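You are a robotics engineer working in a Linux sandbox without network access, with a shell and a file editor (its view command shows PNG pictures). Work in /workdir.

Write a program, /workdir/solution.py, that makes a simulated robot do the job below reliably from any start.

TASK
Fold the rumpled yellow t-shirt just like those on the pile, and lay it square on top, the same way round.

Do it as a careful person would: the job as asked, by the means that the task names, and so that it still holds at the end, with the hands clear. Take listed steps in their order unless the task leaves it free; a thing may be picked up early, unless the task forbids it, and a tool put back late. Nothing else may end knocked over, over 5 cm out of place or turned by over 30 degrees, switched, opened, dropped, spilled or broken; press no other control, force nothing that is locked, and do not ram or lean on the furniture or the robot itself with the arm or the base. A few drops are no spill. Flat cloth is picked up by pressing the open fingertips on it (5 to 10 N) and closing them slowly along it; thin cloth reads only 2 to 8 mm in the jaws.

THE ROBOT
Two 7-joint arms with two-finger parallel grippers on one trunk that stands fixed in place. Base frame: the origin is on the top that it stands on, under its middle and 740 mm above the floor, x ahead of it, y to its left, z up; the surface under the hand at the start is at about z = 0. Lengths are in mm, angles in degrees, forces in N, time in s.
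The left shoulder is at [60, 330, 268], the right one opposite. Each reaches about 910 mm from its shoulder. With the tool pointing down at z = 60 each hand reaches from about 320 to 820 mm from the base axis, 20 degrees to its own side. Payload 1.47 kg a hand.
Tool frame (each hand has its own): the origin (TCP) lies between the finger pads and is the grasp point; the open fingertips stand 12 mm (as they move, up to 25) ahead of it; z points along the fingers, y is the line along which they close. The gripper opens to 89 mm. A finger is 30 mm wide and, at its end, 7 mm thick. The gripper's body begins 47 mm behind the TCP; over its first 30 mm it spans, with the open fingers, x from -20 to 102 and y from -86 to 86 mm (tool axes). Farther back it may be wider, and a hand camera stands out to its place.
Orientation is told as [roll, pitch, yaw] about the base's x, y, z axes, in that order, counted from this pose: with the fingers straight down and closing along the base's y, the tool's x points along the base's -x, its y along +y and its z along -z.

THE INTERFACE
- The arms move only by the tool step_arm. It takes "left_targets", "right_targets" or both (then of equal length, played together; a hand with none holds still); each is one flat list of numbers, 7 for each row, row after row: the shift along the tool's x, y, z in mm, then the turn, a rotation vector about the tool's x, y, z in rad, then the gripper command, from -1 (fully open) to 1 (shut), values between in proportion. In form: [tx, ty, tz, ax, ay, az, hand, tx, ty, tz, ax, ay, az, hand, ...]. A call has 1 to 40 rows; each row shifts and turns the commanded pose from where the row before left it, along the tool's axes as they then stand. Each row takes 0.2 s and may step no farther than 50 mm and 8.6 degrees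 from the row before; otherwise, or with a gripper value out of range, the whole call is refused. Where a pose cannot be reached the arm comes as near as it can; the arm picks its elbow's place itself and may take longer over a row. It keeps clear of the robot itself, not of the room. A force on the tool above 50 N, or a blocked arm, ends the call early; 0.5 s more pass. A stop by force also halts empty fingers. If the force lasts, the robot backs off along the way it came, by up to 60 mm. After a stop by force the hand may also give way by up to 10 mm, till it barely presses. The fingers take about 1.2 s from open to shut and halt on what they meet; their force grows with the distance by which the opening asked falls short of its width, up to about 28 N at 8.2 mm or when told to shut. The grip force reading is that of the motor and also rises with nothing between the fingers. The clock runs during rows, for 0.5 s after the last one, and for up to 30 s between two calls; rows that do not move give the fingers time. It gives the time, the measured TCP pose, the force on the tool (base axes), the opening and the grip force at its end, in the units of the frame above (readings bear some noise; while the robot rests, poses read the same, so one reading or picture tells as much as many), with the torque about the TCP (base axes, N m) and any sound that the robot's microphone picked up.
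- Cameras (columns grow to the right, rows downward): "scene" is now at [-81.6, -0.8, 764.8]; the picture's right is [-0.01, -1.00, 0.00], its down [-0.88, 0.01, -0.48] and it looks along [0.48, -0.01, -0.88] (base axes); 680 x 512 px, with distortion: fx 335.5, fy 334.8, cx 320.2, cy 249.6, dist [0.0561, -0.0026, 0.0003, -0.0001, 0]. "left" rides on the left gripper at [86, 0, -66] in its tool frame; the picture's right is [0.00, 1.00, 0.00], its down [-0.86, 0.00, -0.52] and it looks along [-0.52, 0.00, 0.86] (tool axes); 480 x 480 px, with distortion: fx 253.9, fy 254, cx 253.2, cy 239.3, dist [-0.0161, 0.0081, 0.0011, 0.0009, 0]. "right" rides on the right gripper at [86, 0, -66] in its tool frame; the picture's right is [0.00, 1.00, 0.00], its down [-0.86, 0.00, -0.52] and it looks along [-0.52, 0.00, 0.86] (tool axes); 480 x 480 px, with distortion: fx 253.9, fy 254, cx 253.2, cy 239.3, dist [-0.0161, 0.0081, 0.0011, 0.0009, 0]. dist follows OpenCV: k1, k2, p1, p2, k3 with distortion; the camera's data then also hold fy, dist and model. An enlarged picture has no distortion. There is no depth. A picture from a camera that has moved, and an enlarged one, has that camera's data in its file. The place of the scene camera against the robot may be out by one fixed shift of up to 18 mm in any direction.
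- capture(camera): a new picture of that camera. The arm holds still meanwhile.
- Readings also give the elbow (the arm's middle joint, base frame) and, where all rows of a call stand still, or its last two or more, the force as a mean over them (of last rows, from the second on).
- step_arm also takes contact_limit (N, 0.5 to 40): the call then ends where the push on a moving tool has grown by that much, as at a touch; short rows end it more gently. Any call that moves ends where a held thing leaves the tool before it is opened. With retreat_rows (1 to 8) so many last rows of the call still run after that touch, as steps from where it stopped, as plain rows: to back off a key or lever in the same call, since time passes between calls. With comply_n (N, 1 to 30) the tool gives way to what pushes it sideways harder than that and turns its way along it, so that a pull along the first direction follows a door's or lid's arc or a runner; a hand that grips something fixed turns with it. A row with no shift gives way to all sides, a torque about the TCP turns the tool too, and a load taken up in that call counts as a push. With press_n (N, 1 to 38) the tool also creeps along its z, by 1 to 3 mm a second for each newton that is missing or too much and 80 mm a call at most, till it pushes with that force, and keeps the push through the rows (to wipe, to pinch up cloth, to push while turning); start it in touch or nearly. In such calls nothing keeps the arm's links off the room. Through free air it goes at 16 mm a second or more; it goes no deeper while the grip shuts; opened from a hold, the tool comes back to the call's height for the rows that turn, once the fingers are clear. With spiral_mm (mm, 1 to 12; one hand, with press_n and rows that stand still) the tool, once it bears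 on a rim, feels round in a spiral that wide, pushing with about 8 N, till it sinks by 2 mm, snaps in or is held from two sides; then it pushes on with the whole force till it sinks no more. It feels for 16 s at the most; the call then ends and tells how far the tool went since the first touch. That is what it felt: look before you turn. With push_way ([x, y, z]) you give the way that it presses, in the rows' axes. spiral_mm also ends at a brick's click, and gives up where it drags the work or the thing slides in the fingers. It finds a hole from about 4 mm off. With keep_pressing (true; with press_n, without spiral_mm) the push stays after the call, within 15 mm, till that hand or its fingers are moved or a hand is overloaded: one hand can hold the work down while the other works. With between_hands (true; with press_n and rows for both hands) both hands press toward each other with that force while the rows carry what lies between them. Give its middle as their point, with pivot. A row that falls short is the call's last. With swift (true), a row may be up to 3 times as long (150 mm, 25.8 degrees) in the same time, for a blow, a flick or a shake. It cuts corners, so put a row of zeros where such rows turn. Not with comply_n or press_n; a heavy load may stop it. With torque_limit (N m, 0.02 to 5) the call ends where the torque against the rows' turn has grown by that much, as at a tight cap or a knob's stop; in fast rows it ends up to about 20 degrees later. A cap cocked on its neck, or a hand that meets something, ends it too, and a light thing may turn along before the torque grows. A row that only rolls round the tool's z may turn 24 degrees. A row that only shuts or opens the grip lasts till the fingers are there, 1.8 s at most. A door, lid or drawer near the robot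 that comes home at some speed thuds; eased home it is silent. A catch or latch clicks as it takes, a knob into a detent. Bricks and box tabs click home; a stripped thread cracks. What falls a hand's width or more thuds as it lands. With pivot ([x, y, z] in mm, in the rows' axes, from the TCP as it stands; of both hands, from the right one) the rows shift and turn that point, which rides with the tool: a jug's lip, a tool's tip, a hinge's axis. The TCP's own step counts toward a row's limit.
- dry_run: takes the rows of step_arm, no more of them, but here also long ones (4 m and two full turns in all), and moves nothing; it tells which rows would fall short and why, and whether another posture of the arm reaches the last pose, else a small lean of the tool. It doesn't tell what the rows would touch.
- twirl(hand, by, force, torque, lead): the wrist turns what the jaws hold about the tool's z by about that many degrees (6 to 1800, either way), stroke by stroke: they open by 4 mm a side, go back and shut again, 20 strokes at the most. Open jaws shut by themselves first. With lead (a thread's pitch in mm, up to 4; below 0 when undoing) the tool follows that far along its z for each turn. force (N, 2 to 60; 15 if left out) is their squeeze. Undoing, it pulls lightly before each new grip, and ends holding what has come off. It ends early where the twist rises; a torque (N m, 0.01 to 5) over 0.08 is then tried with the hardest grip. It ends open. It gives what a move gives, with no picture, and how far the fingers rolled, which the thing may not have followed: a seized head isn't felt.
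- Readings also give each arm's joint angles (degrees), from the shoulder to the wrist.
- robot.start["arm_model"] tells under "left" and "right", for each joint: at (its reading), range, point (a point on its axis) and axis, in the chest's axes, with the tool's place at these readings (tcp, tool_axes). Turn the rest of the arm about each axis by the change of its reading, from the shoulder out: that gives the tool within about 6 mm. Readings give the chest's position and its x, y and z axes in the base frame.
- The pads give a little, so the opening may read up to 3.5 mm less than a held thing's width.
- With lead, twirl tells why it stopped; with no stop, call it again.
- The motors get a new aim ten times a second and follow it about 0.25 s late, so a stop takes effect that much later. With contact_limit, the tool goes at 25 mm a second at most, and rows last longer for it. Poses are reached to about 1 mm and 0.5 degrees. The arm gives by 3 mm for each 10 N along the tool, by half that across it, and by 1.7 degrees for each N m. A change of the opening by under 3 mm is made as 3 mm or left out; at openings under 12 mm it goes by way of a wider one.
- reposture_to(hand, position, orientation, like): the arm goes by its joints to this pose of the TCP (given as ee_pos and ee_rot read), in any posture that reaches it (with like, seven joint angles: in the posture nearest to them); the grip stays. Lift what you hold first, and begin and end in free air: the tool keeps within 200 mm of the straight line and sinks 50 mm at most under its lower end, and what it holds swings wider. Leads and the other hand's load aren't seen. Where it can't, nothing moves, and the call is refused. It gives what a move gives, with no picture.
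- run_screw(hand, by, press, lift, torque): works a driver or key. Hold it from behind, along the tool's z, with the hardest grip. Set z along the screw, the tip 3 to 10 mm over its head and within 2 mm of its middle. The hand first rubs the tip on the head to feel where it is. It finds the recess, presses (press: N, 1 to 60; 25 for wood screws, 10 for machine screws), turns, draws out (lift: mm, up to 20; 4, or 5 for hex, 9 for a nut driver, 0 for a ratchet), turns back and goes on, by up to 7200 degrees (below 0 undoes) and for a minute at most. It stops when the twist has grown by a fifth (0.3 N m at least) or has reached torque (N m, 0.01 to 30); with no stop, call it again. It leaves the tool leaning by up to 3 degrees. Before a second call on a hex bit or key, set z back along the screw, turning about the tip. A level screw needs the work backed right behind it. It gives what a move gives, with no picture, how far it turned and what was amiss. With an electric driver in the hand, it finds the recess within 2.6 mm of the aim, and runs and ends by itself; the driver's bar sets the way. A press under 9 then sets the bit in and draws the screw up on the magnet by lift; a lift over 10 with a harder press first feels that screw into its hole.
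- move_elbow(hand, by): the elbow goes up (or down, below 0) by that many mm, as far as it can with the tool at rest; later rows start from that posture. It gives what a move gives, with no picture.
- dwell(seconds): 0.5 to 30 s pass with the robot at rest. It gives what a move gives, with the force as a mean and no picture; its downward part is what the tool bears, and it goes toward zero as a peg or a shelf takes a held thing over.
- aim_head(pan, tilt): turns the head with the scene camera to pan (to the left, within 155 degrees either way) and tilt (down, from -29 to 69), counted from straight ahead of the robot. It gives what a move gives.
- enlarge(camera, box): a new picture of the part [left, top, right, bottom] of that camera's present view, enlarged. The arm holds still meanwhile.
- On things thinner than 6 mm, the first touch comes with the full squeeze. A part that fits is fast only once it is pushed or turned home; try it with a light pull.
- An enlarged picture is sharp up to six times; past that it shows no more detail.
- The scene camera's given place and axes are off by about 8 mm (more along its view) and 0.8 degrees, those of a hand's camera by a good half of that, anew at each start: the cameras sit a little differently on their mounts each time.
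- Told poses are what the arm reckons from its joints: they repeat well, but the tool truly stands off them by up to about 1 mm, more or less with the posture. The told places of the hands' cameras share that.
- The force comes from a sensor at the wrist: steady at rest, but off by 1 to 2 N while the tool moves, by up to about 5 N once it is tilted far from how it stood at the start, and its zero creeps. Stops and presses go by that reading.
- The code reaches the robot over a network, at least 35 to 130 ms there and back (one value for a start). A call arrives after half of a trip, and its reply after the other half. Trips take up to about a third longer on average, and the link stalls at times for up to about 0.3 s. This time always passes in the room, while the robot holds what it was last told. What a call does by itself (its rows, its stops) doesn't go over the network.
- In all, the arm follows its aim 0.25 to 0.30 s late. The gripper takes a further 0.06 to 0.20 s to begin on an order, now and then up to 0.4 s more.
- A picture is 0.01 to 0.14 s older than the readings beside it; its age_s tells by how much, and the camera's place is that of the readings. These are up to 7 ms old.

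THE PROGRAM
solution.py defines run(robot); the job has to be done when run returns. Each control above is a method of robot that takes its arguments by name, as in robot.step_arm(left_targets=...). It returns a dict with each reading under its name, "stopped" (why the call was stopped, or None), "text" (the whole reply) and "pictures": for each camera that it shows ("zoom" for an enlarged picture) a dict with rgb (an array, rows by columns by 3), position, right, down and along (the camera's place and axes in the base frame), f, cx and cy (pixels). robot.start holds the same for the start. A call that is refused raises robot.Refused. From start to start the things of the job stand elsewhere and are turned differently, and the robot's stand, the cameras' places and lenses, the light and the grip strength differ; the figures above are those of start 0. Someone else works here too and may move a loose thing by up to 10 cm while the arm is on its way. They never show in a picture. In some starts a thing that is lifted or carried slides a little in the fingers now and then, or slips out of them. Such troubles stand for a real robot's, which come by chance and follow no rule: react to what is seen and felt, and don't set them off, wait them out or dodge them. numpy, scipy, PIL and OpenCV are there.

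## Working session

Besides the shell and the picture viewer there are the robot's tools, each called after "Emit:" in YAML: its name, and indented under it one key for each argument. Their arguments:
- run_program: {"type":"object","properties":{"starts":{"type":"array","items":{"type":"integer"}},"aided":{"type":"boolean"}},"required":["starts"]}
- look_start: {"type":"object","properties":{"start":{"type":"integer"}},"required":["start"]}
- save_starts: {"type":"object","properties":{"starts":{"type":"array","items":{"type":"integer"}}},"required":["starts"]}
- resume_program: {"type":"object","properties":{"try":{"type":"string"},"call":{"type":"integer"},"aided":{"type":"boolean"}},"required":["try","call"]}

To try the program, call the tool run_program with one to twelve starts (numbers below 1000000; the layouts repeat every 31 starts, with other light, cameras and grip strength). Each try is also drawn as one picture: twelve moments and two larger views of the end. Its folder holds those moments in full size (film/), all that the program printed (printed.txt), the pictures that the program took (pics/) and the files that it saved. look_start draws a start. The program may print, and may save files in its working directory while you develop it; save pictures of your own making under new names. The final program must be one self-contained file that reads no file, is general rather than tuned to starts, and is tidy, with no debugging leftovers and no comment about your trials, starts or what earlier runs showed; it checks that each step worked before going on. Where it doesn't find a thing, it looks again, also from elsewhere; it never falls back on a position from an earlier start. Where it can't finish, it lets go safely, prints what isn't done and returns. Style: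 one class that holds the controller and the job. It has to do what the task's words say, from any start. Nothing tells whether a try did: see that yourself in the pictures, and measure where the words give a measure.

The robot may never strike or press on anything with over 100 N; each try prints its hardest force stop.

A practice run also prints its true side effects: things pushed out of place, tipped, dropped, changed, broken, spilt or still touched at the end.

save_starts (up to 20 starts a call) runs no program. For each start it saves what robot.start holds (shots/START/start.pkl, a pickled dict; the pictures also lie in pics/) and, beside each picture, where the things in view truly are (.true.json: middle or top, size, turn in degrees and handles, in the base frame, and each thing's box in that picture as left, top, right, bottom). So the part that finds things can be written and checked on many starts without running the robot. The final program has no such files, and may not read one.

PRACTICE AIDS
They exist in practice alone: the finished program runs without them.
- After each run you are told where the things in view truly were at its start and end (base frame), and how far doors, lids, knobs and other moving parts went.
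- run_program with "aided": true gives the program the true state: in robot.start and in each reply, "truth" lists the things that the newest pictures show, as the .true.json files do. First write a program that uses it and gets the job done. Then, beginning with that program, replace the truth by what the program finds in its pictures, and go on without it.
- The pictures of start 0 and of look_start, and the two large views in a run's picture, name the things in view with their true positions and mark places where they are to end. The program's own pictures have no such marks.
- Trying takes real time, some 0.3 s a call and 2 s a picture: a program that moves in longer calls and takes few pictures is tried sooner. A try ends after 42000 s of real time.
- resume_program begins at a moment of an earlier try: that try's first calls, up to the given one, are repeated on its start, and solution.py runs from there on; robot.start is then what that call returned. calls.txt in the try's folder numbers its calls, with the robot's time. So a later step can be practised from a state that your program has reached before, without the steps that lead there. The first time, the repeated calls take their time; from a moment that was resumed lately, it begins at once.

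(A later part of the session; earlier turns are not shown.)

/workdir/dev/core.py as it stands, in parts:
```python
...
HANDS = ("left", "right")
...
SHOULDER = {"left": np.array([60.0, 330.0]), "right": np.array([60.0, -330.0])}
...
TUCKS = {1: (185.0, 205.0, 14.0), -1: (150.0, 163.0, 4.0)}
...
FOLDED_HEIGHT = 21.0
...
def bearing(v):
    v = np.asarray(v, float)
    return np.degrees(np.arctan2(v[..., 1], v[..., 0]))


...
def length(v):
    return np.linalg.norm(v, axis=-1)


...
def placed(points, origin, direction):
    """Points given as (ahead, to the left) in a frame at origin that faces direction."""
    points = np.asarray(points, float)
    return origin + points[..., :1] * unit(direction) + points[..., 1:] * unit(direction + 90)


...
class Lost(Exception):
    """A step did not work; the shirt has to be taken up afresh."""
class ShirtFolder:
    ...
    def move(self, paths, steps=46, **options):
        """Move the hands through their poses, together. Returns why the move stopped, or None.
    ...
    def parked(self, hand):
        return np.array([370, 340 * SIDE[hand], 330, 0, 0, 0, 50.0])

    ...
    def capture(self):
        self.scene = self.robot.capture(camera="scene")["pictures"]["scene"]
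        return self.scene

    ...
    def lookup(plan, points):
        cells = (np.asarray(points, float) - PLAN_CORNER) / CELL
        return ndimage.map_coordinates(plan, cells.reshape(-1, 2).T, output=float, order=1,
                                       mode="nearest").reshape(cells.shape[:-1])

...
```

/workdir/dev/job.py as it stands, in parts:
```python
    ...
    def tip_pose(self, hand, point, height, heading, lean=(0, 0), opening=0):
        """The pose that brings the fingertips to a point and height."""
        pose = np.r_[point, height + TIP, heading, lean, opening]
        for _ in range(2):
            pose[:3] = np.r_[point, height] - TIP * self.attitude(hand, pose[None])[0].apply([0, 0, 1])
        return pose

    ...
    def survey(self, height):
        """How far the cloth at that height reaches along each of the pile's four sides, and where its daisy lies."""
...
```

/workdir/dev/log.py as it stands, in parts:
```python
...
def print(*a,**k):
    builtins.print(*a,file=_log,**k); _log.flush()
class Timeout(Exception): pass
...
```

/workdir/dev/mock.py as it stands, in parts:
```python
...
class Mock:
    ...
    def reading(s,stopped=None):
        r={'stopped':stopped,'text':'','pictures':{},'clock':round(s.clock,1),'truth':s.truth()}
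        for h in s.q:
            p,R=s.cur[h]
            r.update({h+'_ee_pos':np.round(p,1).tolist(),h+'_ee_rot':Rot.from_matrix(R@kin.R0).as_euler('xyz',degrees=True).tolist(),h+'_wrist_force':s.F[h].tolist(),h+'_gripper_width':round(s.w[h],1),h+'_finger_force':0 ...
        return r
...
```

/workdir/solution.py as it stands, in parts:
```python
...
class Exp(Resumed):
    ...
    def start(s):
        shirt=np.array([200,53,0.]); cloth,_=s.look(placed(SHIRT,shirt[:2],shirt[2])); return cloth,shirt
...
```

```bash
cd /workdir/dev; cat > exp.py <<'E'


class Exp(Logged):
    limit=300
    def tz(s,r): return [(t['top_z'],t['lies_open'],np.array(t['corners'])[:,:2].astype(int).tolist()) for t in r.get('truth',[]) if t['name']=='daisy t-shirt']
    def tuck_side(s,*a):
        out=super().tuck_side(*a); print('top',s.tz(s.robot.capture(camera='scene'))); return out
    def compare(s,a,b):
        try: super().compare(a,b)
        except Lost: pass
        s.limit=s.reading['clock']+100
        hand=max(HANDS,key=lambda h:min(s.lookup(s.aloft[h],s.pile[:2]),40)-.02*length(s.pile[:2]-SHOULDER[h]))
        for q in ([20,35],[20,-35]):
            p=placed(q,s.pile[:2],s.pile[2]); hd=bearing(p-SHOULDER[hand])
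            s.move({hand:s.tip_pose(hand,p,125,hd,opening=40)},80)
            s.move({hand:s.tip_pose(hand,p,66,hd,opening=40)},12,contact_limit=7)
            s.move({hand:s.tip_pose(hand,p,135,hd,opening=40)},30)
        s.move({hand:s.parked(hand)},110); s.want=0
        s.over_pile=False; s.survey(s.pile[3]+FOLDED_HEIGHT); s.over_pile=True
        print('patted',s.tz(s.robot.capture(camera='scene')))
        s.forced=True; raise Lost('forced')
    def draw_out(s,hand):
        if getattr(s,'forced',0): raise Timeout()
        super().draw_out(hand)


def run(robot):
    import traceback
    c=[t for t in robot.start['truth'] if t['name']=='daisy t-shirt'][0]['centre'][:2]
    if any(length(np.array(k)-c)<3 for k in ([190,-10],[395,-13],[226,0],[347,-109],[271,116])):
        TUCKS.update({1:(157.,157.,14.),-1:(157.,157.,4.)})
    print('variant',TUCKS)
    try: Exp(robot).run()
    except Timeout: print('TIMEOUT')
    except Exception: print(traceback.format_exc())
E
cat core.py job.py log.py exp.py > ../solution.py; python3 -m py_compile ../solution.py; cat m2.py | head -40; timeout 500 python3 m2.py 3 2>&1 | tail -5
```

```text
import mock,sys,os,runpy,shutil,numpy as np,traceback,time
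st=int(sys.argv[1]); out=f'/tmp/mock/start{st}'; shutil.rmtree(out,ignore_errors=True); os.makedirs(out); os.chdir(out)
G={}; exec(open('/workdir/solution.py').read(),G)
if len(sys.argv)>2:
    m=mock.Mock(st,out,flat=np.array([400,0,0.])); s=G['Logged'](m); s.limit=2000; s.prepare(); fr=np.array([185,0,0.])
    m.X=np.c_[G['placed'](m.V,fr[:2],0),np.full(len(m.V),2.)]; m.T=m.T
    c,d=s.look(G['placed'](G['SHIRT'],np.array([185,0]),0)); sh,ok=s.match_shirt(c,fr); print(sh,ok,d.sum()*4)
    strip=s.fill(G['placed'](np.array([[0,88],[440,88],[440,-88],[0,-88]]),sh[:2],sh[2])); dz=G['length'](s.grid-G['placed']([278,0],sh[:2],sh[2]))<45
    def fake():
        look=s.look; s.look=lambda a:(strip,dz); s.tuck_side=lambda *a:(strip,dz)
        try: print(s.tuck_sides(c,sh))
        finally: s.look=look; del s.tuck_side
    def retake(dd):
        s.lay_out=lambda *a:(c,dd); s.place_to_fold=lambda *a:fr; print(s.lay_flat() is None); del s.lay_out,s.place_to_fold
    for f in (lambda:retake(dz),lambda:retake(dz&False),s.put_down,lambda:s.tuck_sides(c,sh),fake,lambda:s.stack(np.r_[G['placed']([203,0],sh[:2],sh[2]),sh[2]],178),s.put_down,s.take_off_pile,s.put_down,s.take_tip,s.put_down):
        t=time.process_time(); s.limit=9999
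        try: f()
        except G['Lost'] as e: print('lost',e)
        print('step',round(time.process_time()-t,1))
else:
    m=mock.Mock(st,out); G['run'](m)
print(m.clock,len(m.issues))
203.39999999999748 0
```

```bash
cd /workdir/dev; grep -n -A12 Traceback /tmp/mock/start3/log.txt | head -30; tail -3 /tmp/mock/start3/log.txt | cut -c1-200; sed -i "s/s=G\['Logged'\](m)/s=G.get('Exp',G['Logged'])(m)/" m2.py; timeout 550 python3 m2.py 4 f 2>&1 | tail -25; grep -n "^rolled\|^top\|^patted\|^laid\|CHECK" /tmp/mock/start4/log.txt | cut -c1-200
```

```text
335:Traceback (most recent call last):
336-  File "<string>", line 1497, in run
337-  File "<string>", line 1416, in run
338-  File "<string>", line 1405, in work
339-  File "<string>", line 1265, in tuck_sides
340-  File "<string>", line 1471, in tuck_side
341-  File "<string>", line 1469, in tz
342-KeyError: 'top_z'
343-
  File "<string>", line 1469, in tz
KeyError: 'top_z'

[181.01142308   1.61796065  -0.5       ] 0.7571428571428571 8212
lost a pinch caught nothing
step 0.8
lost a pinch caught nothing
step 0.7
step 0.1
lost a pinch caught nothing
step 0.1
(array([ 3.79304588e+02,  9.25425672e-02, -5.46342165e-01]), np.float64(177.0))
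step 0.0
lost a pinch caught nothing
step 1.9
step 0.0
lost a pinch caught nothing
step 0.1
step 0.0
step 0.4
step 0.1
77.20000000000036 0
112:rolled 178 {'left': array([15., 15., 15., 15.]), 'right': array([15., 15., 15., 10.])}
```

```bash
cd /workdir/dev; sed -i "s/(t\['top_z'\],t\['lies_open'\],np.array(t\['corners'\])\[:,:2\].astype(int).tolist())/(t.get('top_z'),t.get('lies_open'),t.get('corners'))/" exp.py; cat core.py job.py log.py exp.py > ../solution.py; timeout 500 python3 m2.py 3 2>&1 | tail -2; grep -n -A12 Traceback /tmp/mock/start3/log.txt | head -30;  grep "^rolled\|^top\|^patted\|^laid\|CHECK\|Starting\|TIMEOUT" /tmp/mock/start3/log.txt | cut -c1-200
```

```text
<string>:358: RuntimeWarning: overflow encountered in multiply
278.59999999999485 0
top [(None, 0, None)]
top [(None, 0, None)]
rolled 172 {'left': array([12., 12., 12., 12.]), 'right': array([12., 12., 12., 12.])}
CHECK FAILED the shirt's front does not lie smooth on top
patted [(None, 0, None)]
Starting over: forced.
```

Emit:
run_program:
  starts: [310,311,314,318,320,322,324,329,332,333,337,339]
  aided: true

```text
start 310: the program ran to its end; ended at 366 s after 165 calls; force stops 0; side effects: kt tee is still touched; picture: runs/022_start310/film.png
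truly, at the start (base frame, mm): daisy t-shirt middle [276.0, -11.0, 26.0], its own corners (two of the hem, then the upper outer ends) [[295.0, -12.0, 1.0], [245.0, 32.0, 1.0], [213.0, 60.0, 5.0], [361.0, -61.0, 1.0]], the middle of its top edge [240.0, 98.0, 1.0], 24% lying open; folded daisy t-shirt middle [280.0, -265.0, 52.0], turned -119.0 degrees; folded daisy t-shirt middle [285.0, -259.0, 31.0], turned -118.0 degrees; folded daisy t-shirt middle [277.0, -262.0, 10.0], turned -121.0 degrees
truly, at the end (base frame, mm): daisy t-shirt middle [269.0, -252.0, 74.0], its own corners (two of the hem, then the upper outer ends) [[378.0, -263.0, 69.0], [303.0, -332.0, 76.0], [314.0, -250.0, 78.0], [331.0, -276.0, 76.0]], the middle of its top edge [362.0, -316.0, 65.0], 29% lying open; folded daisy t-shirt middle [280.0, -265.0, 52.0], turned -119.0 degrees; folded daisy t-shirt middle [285.0, -259.0, 31.0], turned -118.0 degrees; folded daisy t-shirt middle [277.0, -262.0, 10.0], turned -121.0 degrees

start 311: the program ran to its end; ended at 229 s after 129 calls; force stops 1, the hardest at 70 N; side effects: kt tee is still touched; picture: runs/022_start311/film.png
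truly, at the start (base frame, mm): daisy t-shirt middle [190.0, -10.0, 26.0], its own corners (two of the hem, then the upper outer ends) [[208.0, -5.0, 1.0], [148.0, 23.0, 1.0], [109.0, 41.0, 5.0], [286.0, -33.0, 1.0]], the middle of its top edge [125.0, 85.0, 1.0], 23% lying open; folded daisy t-shirt middle [518.0, -266.0, 52.0], turned -22.0 degrees; folded daisy t-shirt middle [518.0, -262.0, 31.0], turned -20.0 degrees; folded daisy t-shirt middle [521.0, -268.0, 10.0], turned -23.0 degrees
truly, at the end (base frame, mm): daisy t-shirt middle [282.0, -113.0, 27.0], its own corners (two of the hem, then the upper outer ends) [[275.0, -96.0, 2.0], [316.0, -142.0, 1.0], [292.0, -76.0, 11.0], [224.0, -50.0, 8.0]], the middle of its top edge [357.0, -88.0, 2.0], 20% lying open; folded daisy t-shirt middle [518.0, -262.0, 31.0], turned -20.0 degrees; folded daisy t-shirt middle [518.0, -266.0, 52.0], turned -21.0 degrees; folded daisy t-shirt middle [521.0, -268.0, 10.0], turned -23.0 degrees

start 314: the program ran to its end; ended at 344 s after 160 calls; force stops 0; side effects: kt tee is still touched; picture: runs/022_start314/film.png
truly, at the start (base frame, mm): daisy t-shirt middle [327.0, 125.0, 26.0], its own corners (two of the hem, then the upper outer ends) [[345.0, 122.0, 1.0], [300.0, 171.0, 1.0], [270.0, 201.0, 5.0], [407.0, 68.0, 1.0]], the middle of its top edge [300.0, 237.0, 1.0], 24% lying open; folded daisy t-shirt middle [274.0, -212.0, 52.0], turned -94.0 degrees; folded daisy t-shirt middle [280.0, -210.0, 31.0], turned -93.0 degrees; folded daisy t-shirt middle [274.0, -218.0, 10.0], turned -96.0 degrees
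truly, at the end (base frame, mm): daisy t-shirt middle [468.0, 25.0, 27.0], its own corners (two of the hem, then the upper outer ends) [[423.0, 106.0, 4.0], [383.0, 42.0, 1.0], [514.0, 91.0, 1.0], [503.0, 112.0, 1.0]], the middle of its top edge [535.0, 62.0, 29.0], 20% lying open; folded daisy t-shirt middle [280.0, -210.0, 31.0], turned -93.0 degrees; folded daisy t-shirt middle [274.0, -212.0, 52.0], turned -94.0 degrees; folded daisy t-shirt middle [274.0, -218.0, 10.0], turned -96.0 degrees

start 318: the program ran to its end; ended at 255 s after 131 calls; force stops 0; side effects: kt tee is still touched; picture: runs/022_start318/film.png
truly, at the start (base frame, mm): daisy t-shirt middle [329.0, 126.0, 26.0], its own corners (two of the hem, then the upper outer ends) [[310.0, 127.0, 1.0], [361.0, 83.0, 1.0], [393.0, 56.0, 5.0], [243.0, 174.0, 1.0]], the middle of its top edge [367.0, 17.0, 1.0], 24% lying open; folded daisy t-shirt middle [305.0, 484.0, 52.0], turned 111.0 degrees; folded daisy t-shirt middle [302.0, 481.0, 31.0], turned 112.0 degrees; folded daisy t-shirt middle [304.0, 486.0, 10.0], turned 110.0 degrees
truly, at the end (base frame, mm): daisy t-shirt middle [297.0, 125.0, 25.0], its own corners (two of the hem, then the upper outer ends) [[362.0, 122.0, 1.0], [338.0, 141.0, 2.0], [293.0, 92.0, 1.0], [268.0, 34.0, 1.0]], the middle of its top edge [254.0, 52.0, 25.0], 20% lying open; folded daisy t-shirt middle [302.0, 481.0, 31.0], turned 112.0 degrees; folded daisy t-shirt middle [305.0, 484.0, 52.0], turned 111.0 degrees; folded daisy t-shirt middle [304.0, 486.0, 10.0], turned 110.0 degrees

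start 320: the program ran to its end; ended at 291 s after 131 calls; force stops 0; side effects: kt tee is still touched; picture: runs/022_start320/film.png
truly, at the start (base frame, mm): daisy t-shirt middle [311.0, 39.0, 26.0], its own corners (two of the hem, then the upper outer ends) [[323.0, 53.0, 1.0], [257.0, 42.0, 1.0], [216.0, 35.0, 5.0], [403.0, 73.0, 1.0]], the middle of its top edge [203.0, 80.0, 1.0], 24% lying open; folded daisy t-shirt middle [687.0, 127.0, 52.0], turned 5.0 degrees; folded daisy t-shirt middle [677.0, 134.0, 31.0], turned 6.0 degrees; folded daisy t-shirt middle [685.0, 129.0, 10.0], turned 4.0 degrees
truly, at the end (base frame, mm): daisy t-shirt middle [312.0, 108.0, 27.0], its own corners (two of the hem, then the upper outer ends) [[237.0, 18.0, 5.0], [360.0, -11.0, 15.0], [392.0, 99.0, 3.0], [223.0, 72.0, 1.0]], the middle of its top edge [280.0, 132.0, 8.0], 24% lying open; folded daisy t-shirt middle [676.0, 133.0, 31.0], turned 6.0 degrees; folded daisy t-shirt middle [685.0, 129.0, 10.0], turned 4.0 degrees; folded daisy t-shirt middle [687.0, 126.0, 52.0], turned 5.0 degrees

start 322: the program ran to its end; ended at 272 s after 137 calls; force stops 0; side effects: kt tee is still touched; picture: runs/022_start322/film.png
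truly, at the start (base frame, mm): daisy t-shirt middle [395.0, -13.0, 26.0], its own corners (two of the hem, then the upper outer ends) [[409.0, -26.0, 1.0], [401.0, 40.0, 1.0], [395.0, 82.0, 5.0], [426.0, -106.0, 1.0]], the middle of its top edge [441.0, 93.0, 1.0], 24% lying open; folded daisy t-shirt middle [261.0, -313.0, 52.0], turned -88.0 degrees; folded daisy t-shirt middle [268.0, -306.0, 31.0], turned -87.0 degrees; folded daisy t-shirt middle [262.0, -315.0, 10.0], turned -90.0 degrees
truly, at the end (base frame, mm): daisy t-shirt middle [549.0, -140.0, 27.0], its own corners (two of the hem, then the upper outer ends) [[524.0, -44.0, 4.0], [483.0, -143.0, 4.0], [621.0, -88.0, 1.0], [562.0, -149.0, 30.0]], the middle of its top edge [610.0, -142.0, 2.0], 19% lying open; folded daisy t-shirt middle [268.0, -306.0, 31.0], turned -87.0 degrees; folded daisy t-shirt middle [260.0, -314.0, 52.0], turned -88.0 degrees; folded daisy t-shirt middle [262.0, -315.0, 10.0], turned -90.0 degrees

start 324: the program ran to its end; ended at 296 s after 143 calls; force stops 0; side effects: kt tee is still touched; picture: runs/022_start324/film.png
truly, at the start (base frame, mm): daisy t-shirt middle [239.0, 87.0, 26.0], its own corners (two of the hem, then the upper outer ends) [[257.0, 83.0, 1.0], [215.0, 135.0, 1.0], [188.0, 167.0, 5.0], [315.0, 24.0, 1.0]], the middle of its top edge [221.0, 201.0, 1.0], 24% lying open; folded daisy t-shirt middle [367.0, -277.0, 52.0], turned -96.0 degrees; folded daisy t-shirt middle [372.0, -276.0, 31.0], turned -95.0 degrees; folded daisy t-shirt middle [366.0, -284.0, 10.0], turned -97.0 degrees
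truly, at the end (base frame, mm): daisy t-shirt middle [467.0, -9.0, 25.0], its own corners (two of the hem, then the upper outer ends) [[379.0, 55.0, 12.0], [391.0, -7.0, 2.0], [504.0, -9.0, 26.0], [481.0, 111.0, 1.0]], the middle of its top edge [504.0, -7.0, 1.0], 22% lying open; folded daisy t-shirt middle [367.0, -277.0, 52.0], turned -96.0 degrees; folded daisy t-shirt middle [372.0, -276.0, 31.0], turned -95.0 degrees; folded daisy t-shirt middle [366.0, -284.0, 10.0], turned -97.0 degrees

start 329: the program ran to its end; ended at 294 s after 138 calls; force stops 0; side effects: kt tee is still touched; picture: runs/022_start329/film.png
truly, at the start (base frame, mm): daisy t-shirt middle [174.0, 19.0, 26.0], its own corners (two of the hem, then the upper outer ends) [[193.0, 15.0, 1.0], [151.0, 67.0, 1.0], [125.0, 100.0, 5.0], [250.0, -45.0, 1.0]], the middle of its top edge [158.0, 133.0, 1.0], 24% lying open; folded daisy t-shirt middle [279.0, -205.0, 52.0], turned -108.0 degrees; folded daisy t-shirt middle [285.0, -204.0, 31.0], turned -107.0 degrees; folded daisy t-shirt middle [277.0, -206.0, 10.0], turned -110.0 degrees
truly, at the end (base frame, mm): daisy t-shirt middle [461.0, 5.0, 25.0], its own corners (two of the hem, then the upper outer ends) [[429.0, 131.0, 1.0], [412.0, 13.0, 7.0], [453.0, 44.0, 8.0], [535.0, 96.0, 6.0]], the middle of its top edge [457.0, 11.0, 8.0], 23% lying open; folded daisy t-shirt middle [279.0, -205.0, 52.0], turned -108.0 degrees; folded daisy t-shirt middle [285.0, -204.0, 31.0], turned -107.0 degrees; folded daisy t-shirt middle [277.0, -206.0, 10.0], turned -110.0 degrees

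start 332: the program ran to its end; ended at 304 s after 141 calls; force stops 0; side effects: kt tee is still touched; picture: runs/022_start332/film.png
truly, at the start (base frame, mm): daisy t-shirt middle [226.0, 0.0, 26.0], its own corners (two of the hem, then the upper outer ends) [[244.0, -5.0, 1.0], [205.0, 49.0, 1.0], [179.0, 82.0, 5.0], [299.0, -67.0, 1.0]], the middle of its top edge [214.0, 114.0, 1.0], 24% lying open; folded daisy t-shirt middle [283.0, -331.0, 52.0], turned -72.0 degrees; folded daisy t-shirt middle [287.0, -325.0, 31.0], turned -70.0 degrees; folded daisy t-shirt middle [284.0, -330.0, 10.0], turned -73.0 degrees
truly, at the end (base frame, mm): daisy t-shirt middle [516.0, -106.0, 23.0], its own corners (two of the hem, then the upper outer ends) [[464.0, -30.0, 2.0], [560.0, -141.0, 2.0], [544.0, -109.0, 7.0], [503.0, -10.0, 1.0]], the middle of its top edge [611.0, -72.0, 34.0], 24% lying open; folded daisy t-shirt middle [287.0, -325.0, 31.0], turned -70.0 degrees; folded daisy t-shirt middle [283.0, -330.0, 52.0], turned -72.0 degrees; folded daisy t-shirt middle [284.0, -330.0, 10.0], turned -73.0 degrees

start 333: the program ran to its end; ended at 333 s after 150 calls; force stops 0; side effects: kt tee is still touched; picture: runs/022_start333/film.png
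truly, at the start (base frame, mm): daisy t-shirt middle [347.0, -109.0, 26.0], its own corners (two of the hem, then the upper outer ends) [[330.0, -103.0, 1.0], [365.0, -159.0, 1.0], [387.0, -195.0, 5.0], [280.0, -37.0, 1.0]], the middle of its top edge [350.0, -224.0, 1.0], 24% lying open; folded daisy t-shirt middle [379.0, 208.0, 52.0], turned 73.0 degrees; folded daisy t-shirt middle [374.0, 208.0, 31.0], turned 74.0 degrees; folded daisy t-shirt middle [381.0, 210.0, 10.0], turned 71.0 degrees
truly, at the end (base frame, mm): daisy t-shirt middle [275.0, -2.0, 24.0], its own corners (two of the hem, then the upper outer ends) [[370.0, -44.0, 2.0], [293.0, -9.0, 2.0], [238.0, -23.0, 2.0], [284.0, -65.0, 1.0]], the middle of its top edge [242.0, -5.0, 4.0], 22% lying open; folded daisy t-shirt middle [374.0, 208.0, 31.0], turned 74.0 degrees; folded daisy t-shirt middle [381.0, 210.0, 10.0], turned 71.0 degrees; folded daisy t-shirt middle [380.0, 208.0, 52.0], turned 73.0 degrees

start 337: the program ran to its end; ended at 302 s after 114 calls; force stops 0; side effects: kt tee is still touched; picture: runs/022_start337/film.png
truly, at the start (base frame, mm): daisy t-shirt middle [271.0, 116.0, 26.0], its own corners (two of the hem, then the upper outer ends) [[285.0, 104.0, 1.0], [275.0, 170.0, 1.0], [267.0, 211.0, 5.0], [305.0, 24.0, 1.0]], the middle of its top edge [313.0, 223.0, 1.0], 24% lying open; folded daisy t-shirt middle [380.0, -116.0, 52.0], turned -100.0 degrees; folded daisy t-shirt middle [386.0, -119.0, 31.0], turned -99.0 degrees; folded daisy t-shirt middle [379.0, -123.0, 10.0], turned -102.0 degrees
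truly, at the end (base frame, mm): daisy t-shirt middle [457.0, 242.0, 301.0], its own corners (two of the hem, then the upper outer ends) [[466.0, 437.0, 491.0], [397.0, 129.0, 484.0], [406.0, 126.0, 175.0], [483.0, 406.0, 143.0]], the middle of its top edge [435.0, 217.0, 99.0], 13% lying open

start 339: the program ran to its end; ended at 305 s after 125 calls; force stops 0; side effects: kt tee is still touched; picture: runs/022_start339/film.png
truly, at the start (base frame, mm): daisy t-shirt middle [280.0, 131.0, 26.0], its own corners (two of the hem, then the upper outer ends) [[296.0, 122.0, 1.0], [271.0, 184.0, 1.0], [255.0, 223.0, 5.0], [334.0, 48.0, 1.0]], the middle of its top edge [297.0, 245.0, 1.0], 24% lying open; folded daisy t-shirt middle [399.0, -183.0, 52.0], turned -94.0 degrees; folded daisy t-shirt middle [405.0, -180.0, 31.0], turned -92.0 degrees; folded daisy t-shirt middle [398.0, -188.0, 10.0], turned -95.0 degrees
truly, at the end (base frame, mm): daisy t-shirt middle [526.0, -195.0, 144.0], its own corners (two of the hem, then the upper outer ends) [[519.0, -134.0, 24.0], [514.0, -230.0, 53.0], [550.0, -151.0, 97.0], [508.0, -217.0, 112.0]], the middle of its top edge [539.0, -200.0, 48.0], 11% lying open; folded daisy t-shirt middle [399.0, -183.0, 52.0], turned -94.0 degrees; folded daisy t-shirt middle [405.0, -180.0, 31.0], turned -92.0 degrees; folded daisy t-shirt middle [398.0, -188.0, 10.0], turned -95.0 degrees
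```

```bash
cd /workdir/runs; for f in 022_*/log.txt; do echo == $f; awk '/^t=/{t=$1} /STOP [^t]|STOP the force/{if($0!~/contact/)print} /^(variant|flat|strip|top|truth|patted|rolled|laid|CHECK|Starting|TIMEOUT|The shirt|Traceback)/{print t,$0}' $f | sed "s/array//g; s/'corners.*'top_z'/top_z/; s/, 'own_corners.*//; s/\(top \[([0-9.]*\).*/\1/; s/\(patted \[([0-9.]*\).*/\1/" | cut -c1-140; done
```

```text
== 022_start310/log.txt
 variant {1: (185.0, 205.0, 14.0), -1: (150.0, 163.0, 4.0)}
t=80.8 flat [145. 148.  -7.] 0.45 267.0 81.0 2740.0 None True
t=171.6 flat [226. 121. -14.] 0.79 305.0 11.0 6012.0 [279.3458754    2.45230379] True
t=195.7 top [(31.0
t=219.7 top [(25.0
t=219.7 strip [241.  124.5 -12.9] [184. 190.] 91 [267.12752254   2.79247752] 6820.0 [-20. 422.]
t=225.2 rolled 187 {'left': ([15., 15., 15., 15.]), 'right': ([15., 15.,  8., -5.])}
t=262.6 truth [{'name': 'daisy t-shirt', 'centre': [268.0, -250.0, 77.0], top_z: 101.0
t=264.7 laid [-3. 12. 11. 13.] [ 4.  2. 11.] [-2.  6.]
t=264.7 CHECK FAILED the shirt does not lie square on the pile
t=282.3 patted [(93.0
t=282.3 Starting over: forced.
t=304.4 Starting over: a pinch caught nothing.
t=320.3 Starting over: a pinch caught nothing.
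t=336.2 Starting over: a pinch caught nothing.
t=353.6 Starting over: a pinch caught nothing.
t=365.5 TIMEOUT
== 022_start311/log.txt
 variant {1: (157.0, 157.0, 14.0), -1: (157.0, 157.0, 4.0)}
t=102.6 flat [ 198. -207.   54.] 0.88 303.0 22.0 6140.0 [277.0267069    4.05528983] True
t=121.8 top [(29.0
t=144.8 top [(25.0
t=144.8 strip [ 198.2 -190.    53.8] [191. 162.] 87 [271.84018874  -1.48460179] 6512.0 [-16. 425.]
t=150.1 rolled 177 {'left': ([14., 14., 14., 14.]), 'right': ([ 9., 14., 14., 14.])}
t=182.5 truth [{'name': 'daisy t-shirt', 'centre': [508.0, -268.0, 76.0], top_z: 100.0
t=183.8 laid [ 6.  6. 20.  1.] [ 6. 13.  5.] [ 8. -3.]
t=183.8 CHECK OK
t=198.7 patted [(99.0
t=198.7 Starting over: forced.
t=228.8 TIMEOUT
== 022_start314/log.txt
 variant {1: (185.0, 205.0, 14.0), -1: (150.0, 163.0, 4.0)}
t=99.8 flat [142. 313. -22.] 0.47 347.0 110.0 4972.0 [265.7820519  -60.18619666] True
t=195.6 flat [186. 249. -20.] 0.97 317.0 28.0 5928.0 [279.14528296  -3.03733161] True
t=221.5 top [(27.0
t=244.8 top [(30.0
t=244.8 strip [205.3 261.2 -22.3] [163. 174.] 76 [277.46653089  11.01864089] 6504.0 [ -8. 421.]
t=251.2 rolled 169 {'left': ([10., 10., 10., 10.]), 'right': ([10., 10.,  8.,  0.])}
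t=292.4 truth [{'name': 'daisy t-shirt', 'centre': [254.0, -217.0, 79.0], top_z: 104.0
t=294.3 laid [-6. 11. -3.  9.] [3. 8. 6.] [-2. -2.]
t=294.3 CHECK OK
t=310.2 patted [(99.0
t=310.2 Starting over: forced.
t=343.7 TIMEOUT
== 022_start318/log.txt
 variant {1: (185.0, 205.0, 14.0), -1: (150.0, 163.0, 4.0)}
t=103.9 flat [676.   5. 186.] 0.72 278.0 65.0 6444.0 [282.43372082  -4.02383557] True
t=125.6 flat [601.   5. 180.] 0.89 307.0 23.0 5260.0 [283.17877085  -2.44645799] False
t=149.7 top [(33.0
t=170.4 top [(28.0
t=170.4 strip [ 5.870e+02 -3.000e-01  1.817e+02] [169. 156.] 78 [270.06479418   2.9217555 ] 5908.0 [ -7. 430.]
t=178.3 rolled 162 {'left': ([7., 7., 7., 7.]), 'right': ([7., 7., 7., 7.])}
t=205.7 truth [{'name': 'daisy t-shirt', 'centre': [316.0, 477.0, 78.0], top_z: 101.0
t=207.0 laid [15.  3. 15. -5.] [ 4. 17.  3.] [16.  1.]
t=207.0 CHECK FAILED cloth sticks out of the pile
t=223.2 patted [(97.0
t=223.2 Starting over: forced.
t=255.0 TIMEOUT
== 022_start320/log.txt
 variant {1: (185.0, 205.0, 14.0), -1: (150.0, 163.0, 4.0)}
t=133.9 flat [ 649. -228.  152.] 0.88 304.0 18.0 6252.0 [284.56252433  -5.45435772] True
t=154.8 top [(26.0
t=176.1 top [(29.0
t=176.1 strip [ 632.  -229.9  153.2] [182. 175.] 93 [267.89431615 -10.28757744] 5652.0 [-18. 430.]
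t=180.0 rolled 179 {'left': ([-5., -4., -4., -4.]), 'right': ([15., 15., 15., 15.])}
t=214.5 truth [{'name': 'daisy t-shirt', 'centre': [689.0, 123.0, 77.0], top_z: 104.0
t=217.0 laid [10.  3. 11. 25.] [ 5.  8. 15.] [13. -9.]
t=217.0 CHECK FAILED the shirt does not lie square on the pile
t=234.3 patted [(100.0
t=234.3 Starting over: forced.
t=290.9 TIMEOUT
== 022_start322/log.txt
 variant {1: (157.0, 157.0, 14.0), -1: (157.0, 157.0, 4.0)}
t=98.9 flat [188.  44.   2.] 0.78 291.0 16.0 6188.0 [280.93355587  -6.8247101 ] True
t=128.3 flat [199.  40.  -1.] 0.89 313.0 24.0 6060.0 [298.91670833  -1.51904288] False
t=150.1 flat [183.  34.  -0.] 0.94 313.0 15.0 6252.0 [276.81227346  -3.65527272] True
t=169.1 top [(25.0
t=187.8 top [(26.0
t=187.8 strip [197.   44.8  -1. ] [185. 176.] 93 [276.62662369  -2.29689994] 6508.0 [-14. 424.]
t=191.7 rolled 181 {'left': ([15., 15., 15., 15.]), 'right': ([15., 15., 15., 16.])}
t=220.8 truth [{'name': 'daisy t-shirt', 'centre': [244.0, -312.0, 77.0], top_z: 103.0
t=223.2 laid [-3.  9.  5. 10.] [1. 4. 7.] [-4. -3.]
t=223.2 CHECK OK
t=239.7 patted [(101.0
t=239.7 Starting over: forced.
t=271.6 TIMEOUT
== 022_start324/log.txt
 variant {1: (185.0, 205.0, 14.0), -1: (150.0, 163.0, 4.0)}
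t=102.1 flat [133.  11.  10.] 0.69 288.0 20.0 5384.0 [283.66204412 -19.13147298] True
t=127.4 flat [159.   9.  10.] 0.86 311.0 31.0 4688.0 [299.98298116 -11.65308807] False
t=150.6 flat [135.   8.   7.] 0.9 312.0 14.0 5856.0 [282.87296915 -11.25553319] True
t=180.7 top [(28.0
t=200.3 top [(23.0
t=200.3 strip [147.9  16.3   6.3] [180. 178.] 102 [276.5432443    0.73177509] 5924.0 [-15. 420.]
t=208.5 rolled 179 {'left': ([15., 15., 15., 15.]), 'right': ([15., 15., 15., 15.])}
t=244.5 truth [{'name': 'daisy t-shirt', 'centre': [352.0, -269.0, 79.0], top_z: 104.0
t=245.9 laid [-6. 11.  7.  1.] [ 7. 10.  3.] [-5. -7.]
t=245.9 CHECK OK
t=261.9 patted [(105.0
t=261.9 Starting over: forced.
t=296.0 TIMEOUT
== 022_start329/log.txt
 variant {1: (185.0, 205.0, 14.0), -1: (150.0, 163.0, 4.0)}
t=104.7 flat [181. 267. -23.] 0.77 294.0 6.0 6016.0 [277.41831623  -9.45802493] True
t=129.6 flat [218.  18.  50.] 0.91 312.0 22.0 5820.0 [296.48749419  -2.94310822] False
t=158.2 flat [172. 254. -24.] 0.93 322.0 11.0 5908.0 [277.71301605  -1.52811784] True
t=179.1 top [(25.0
t=203.2 top [(22.0
t=203.2 strip [187.3 254.  -21.9] [184. 175.] 96 [275.89699903  -7.11032291] 6480.0 [ -9. 429.]
t=210.0 rolled 179 {'left': ([15., 15., 15., 15.]), 'right': ([15., 15., 10., -2.])}
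t=241.8 truth [{'name': 'daisy t-shirt', 'centre': [266.0, -202.0, 78.0], top_z: 100.0
t=244.6 laid [ 2. 10.  3.  6.] [5. 6. 2.] [  5. -11.]
t=244.6 CHECK OK
t=262.7 patted [(94.0
t=262.7 Starting over: forced.
t=293.9 TIMEOUT
== 022_start332/log.txt
 variant {1: (157.0, 157.0, 14.0), -1: (157.0, 157.0, 4.0)}
t=103.8 flat [154.  22.   0.] 0.68 260.0 35.0 4520.0 [300.96283186 -15.6300885 ] True
t=127.5 flat [176.   7.  -1.] 0.85 305.0 49.0 4448.0 [310.60155348  -5.96196785] False
t=150.5 flat [167.   4.  -1.] 0.94 311.0 17.0 5832.0 [281.83615212 -13.12364516] True
t=172.8 top [(30.0
t=199.5 top [(30.0
t=199.5 strip [181.3  14.6  -1.8] [185. 183.] 94 [280.29093579  -5.17102536] 6192.0 [ -9. 423.]
t=209.3 rolled 184 {'left': ([15., 15., 15., 15.]), 'right': ([15., 15., 15., 15.])}
t=246.4 truth [{'name': 'daisy t-shirt', 'centre': [270.0, -331.0, 79.0], top_z: 102.0
t=248.9 laid [-2.  9. 10.  8.] [5. 7. 3.] [ -3. -10.]
t=248.9 CHECK OK
t=264.8 patted [(99.0
t=264.8 Starting over: forced.
t=304.1 TIMEOUT
== 022_start333/log.txt
 variant {1: (157.0, 157.0, 14.0), -1: (157.0, 157.0, 4.0)}
t=139.1 flat [650. -49. 200.] 0.96 314.0 25.0 0.0 None True
t=191.2 flat [667. -22. 200.] 0.91 316.0 33.0 6504.0 [ 2.86864914e+02 -5.25862224e-02] True
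t=214.0 top [(35.0
t=234.1 top [(33.0
t=234.1 strip [661.8 -48.  198.9] [183. 165.] 90 [268.83837669  -0.48832669] 6296.0 [ 11. 423.]
t=240.7 rolled 174 {'left': ([13., 13., 13., 13.]), 'right': ([13., 13., 13., 13.])}
t=276.3 truth [{'name': 'daisy t-shirt', 'centre': [387.0, 208.0, 79.0], top_z: 101.0
t=277.6 laid [ 2.  6.  3. 19.] [3. 6. 9.] [ 12. -13.]
t=277.6 CHECK OK
t=295.3 patted [(96.0
t=295.3 Starting over: forced.
t=332.7 TIMEOUT
== 022_start337/log.txt
 variant {1: (157.0, 157.0, 14.0), -1: (157.0, 157.0, 4.0)}
t=133.9 flat [122. 138.  12.] 0.55 279.0 100.0 4880.0 [286.07220901  49.25108827] True
t=204.4 Starting over: the shirt slipped out of the fingers.
t=301.5 TIMEOUT
== 022_start339/log.txt
 variant {1: (185.0, 205.0, 14.0), -1: (150.0, 163.0, 4.0)}
t=171.2 flat [156. 114.  -2.] 0.82 292.0 42.0 6444.0 [285.75780308   7.21624775] True
t=202.8 flat [153.  38.  20.] 0.84 313.0 37.0 6016.0 [302.89725122   1.40713208] False
t=231.8 flat [190. 133.   2.] 0.92 313.0 6.0 6304.0 [282.51445746   2.19490467] True
t=258.4 top [(29.0
t=285.9 top [(32.0
t=285.9 strip [ 2.035e+02  1.550e+02 -1.000e-01] [170. 171.] 78 [284.11399806   3.35946714] 6744.0 [-13. 425.]
t=289.2 rolled 170 {'left': ([11., 11., 11., 11.]), 'right': ([11., 11., 11., 11.])}
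t=304.6 TIMEOUT
```

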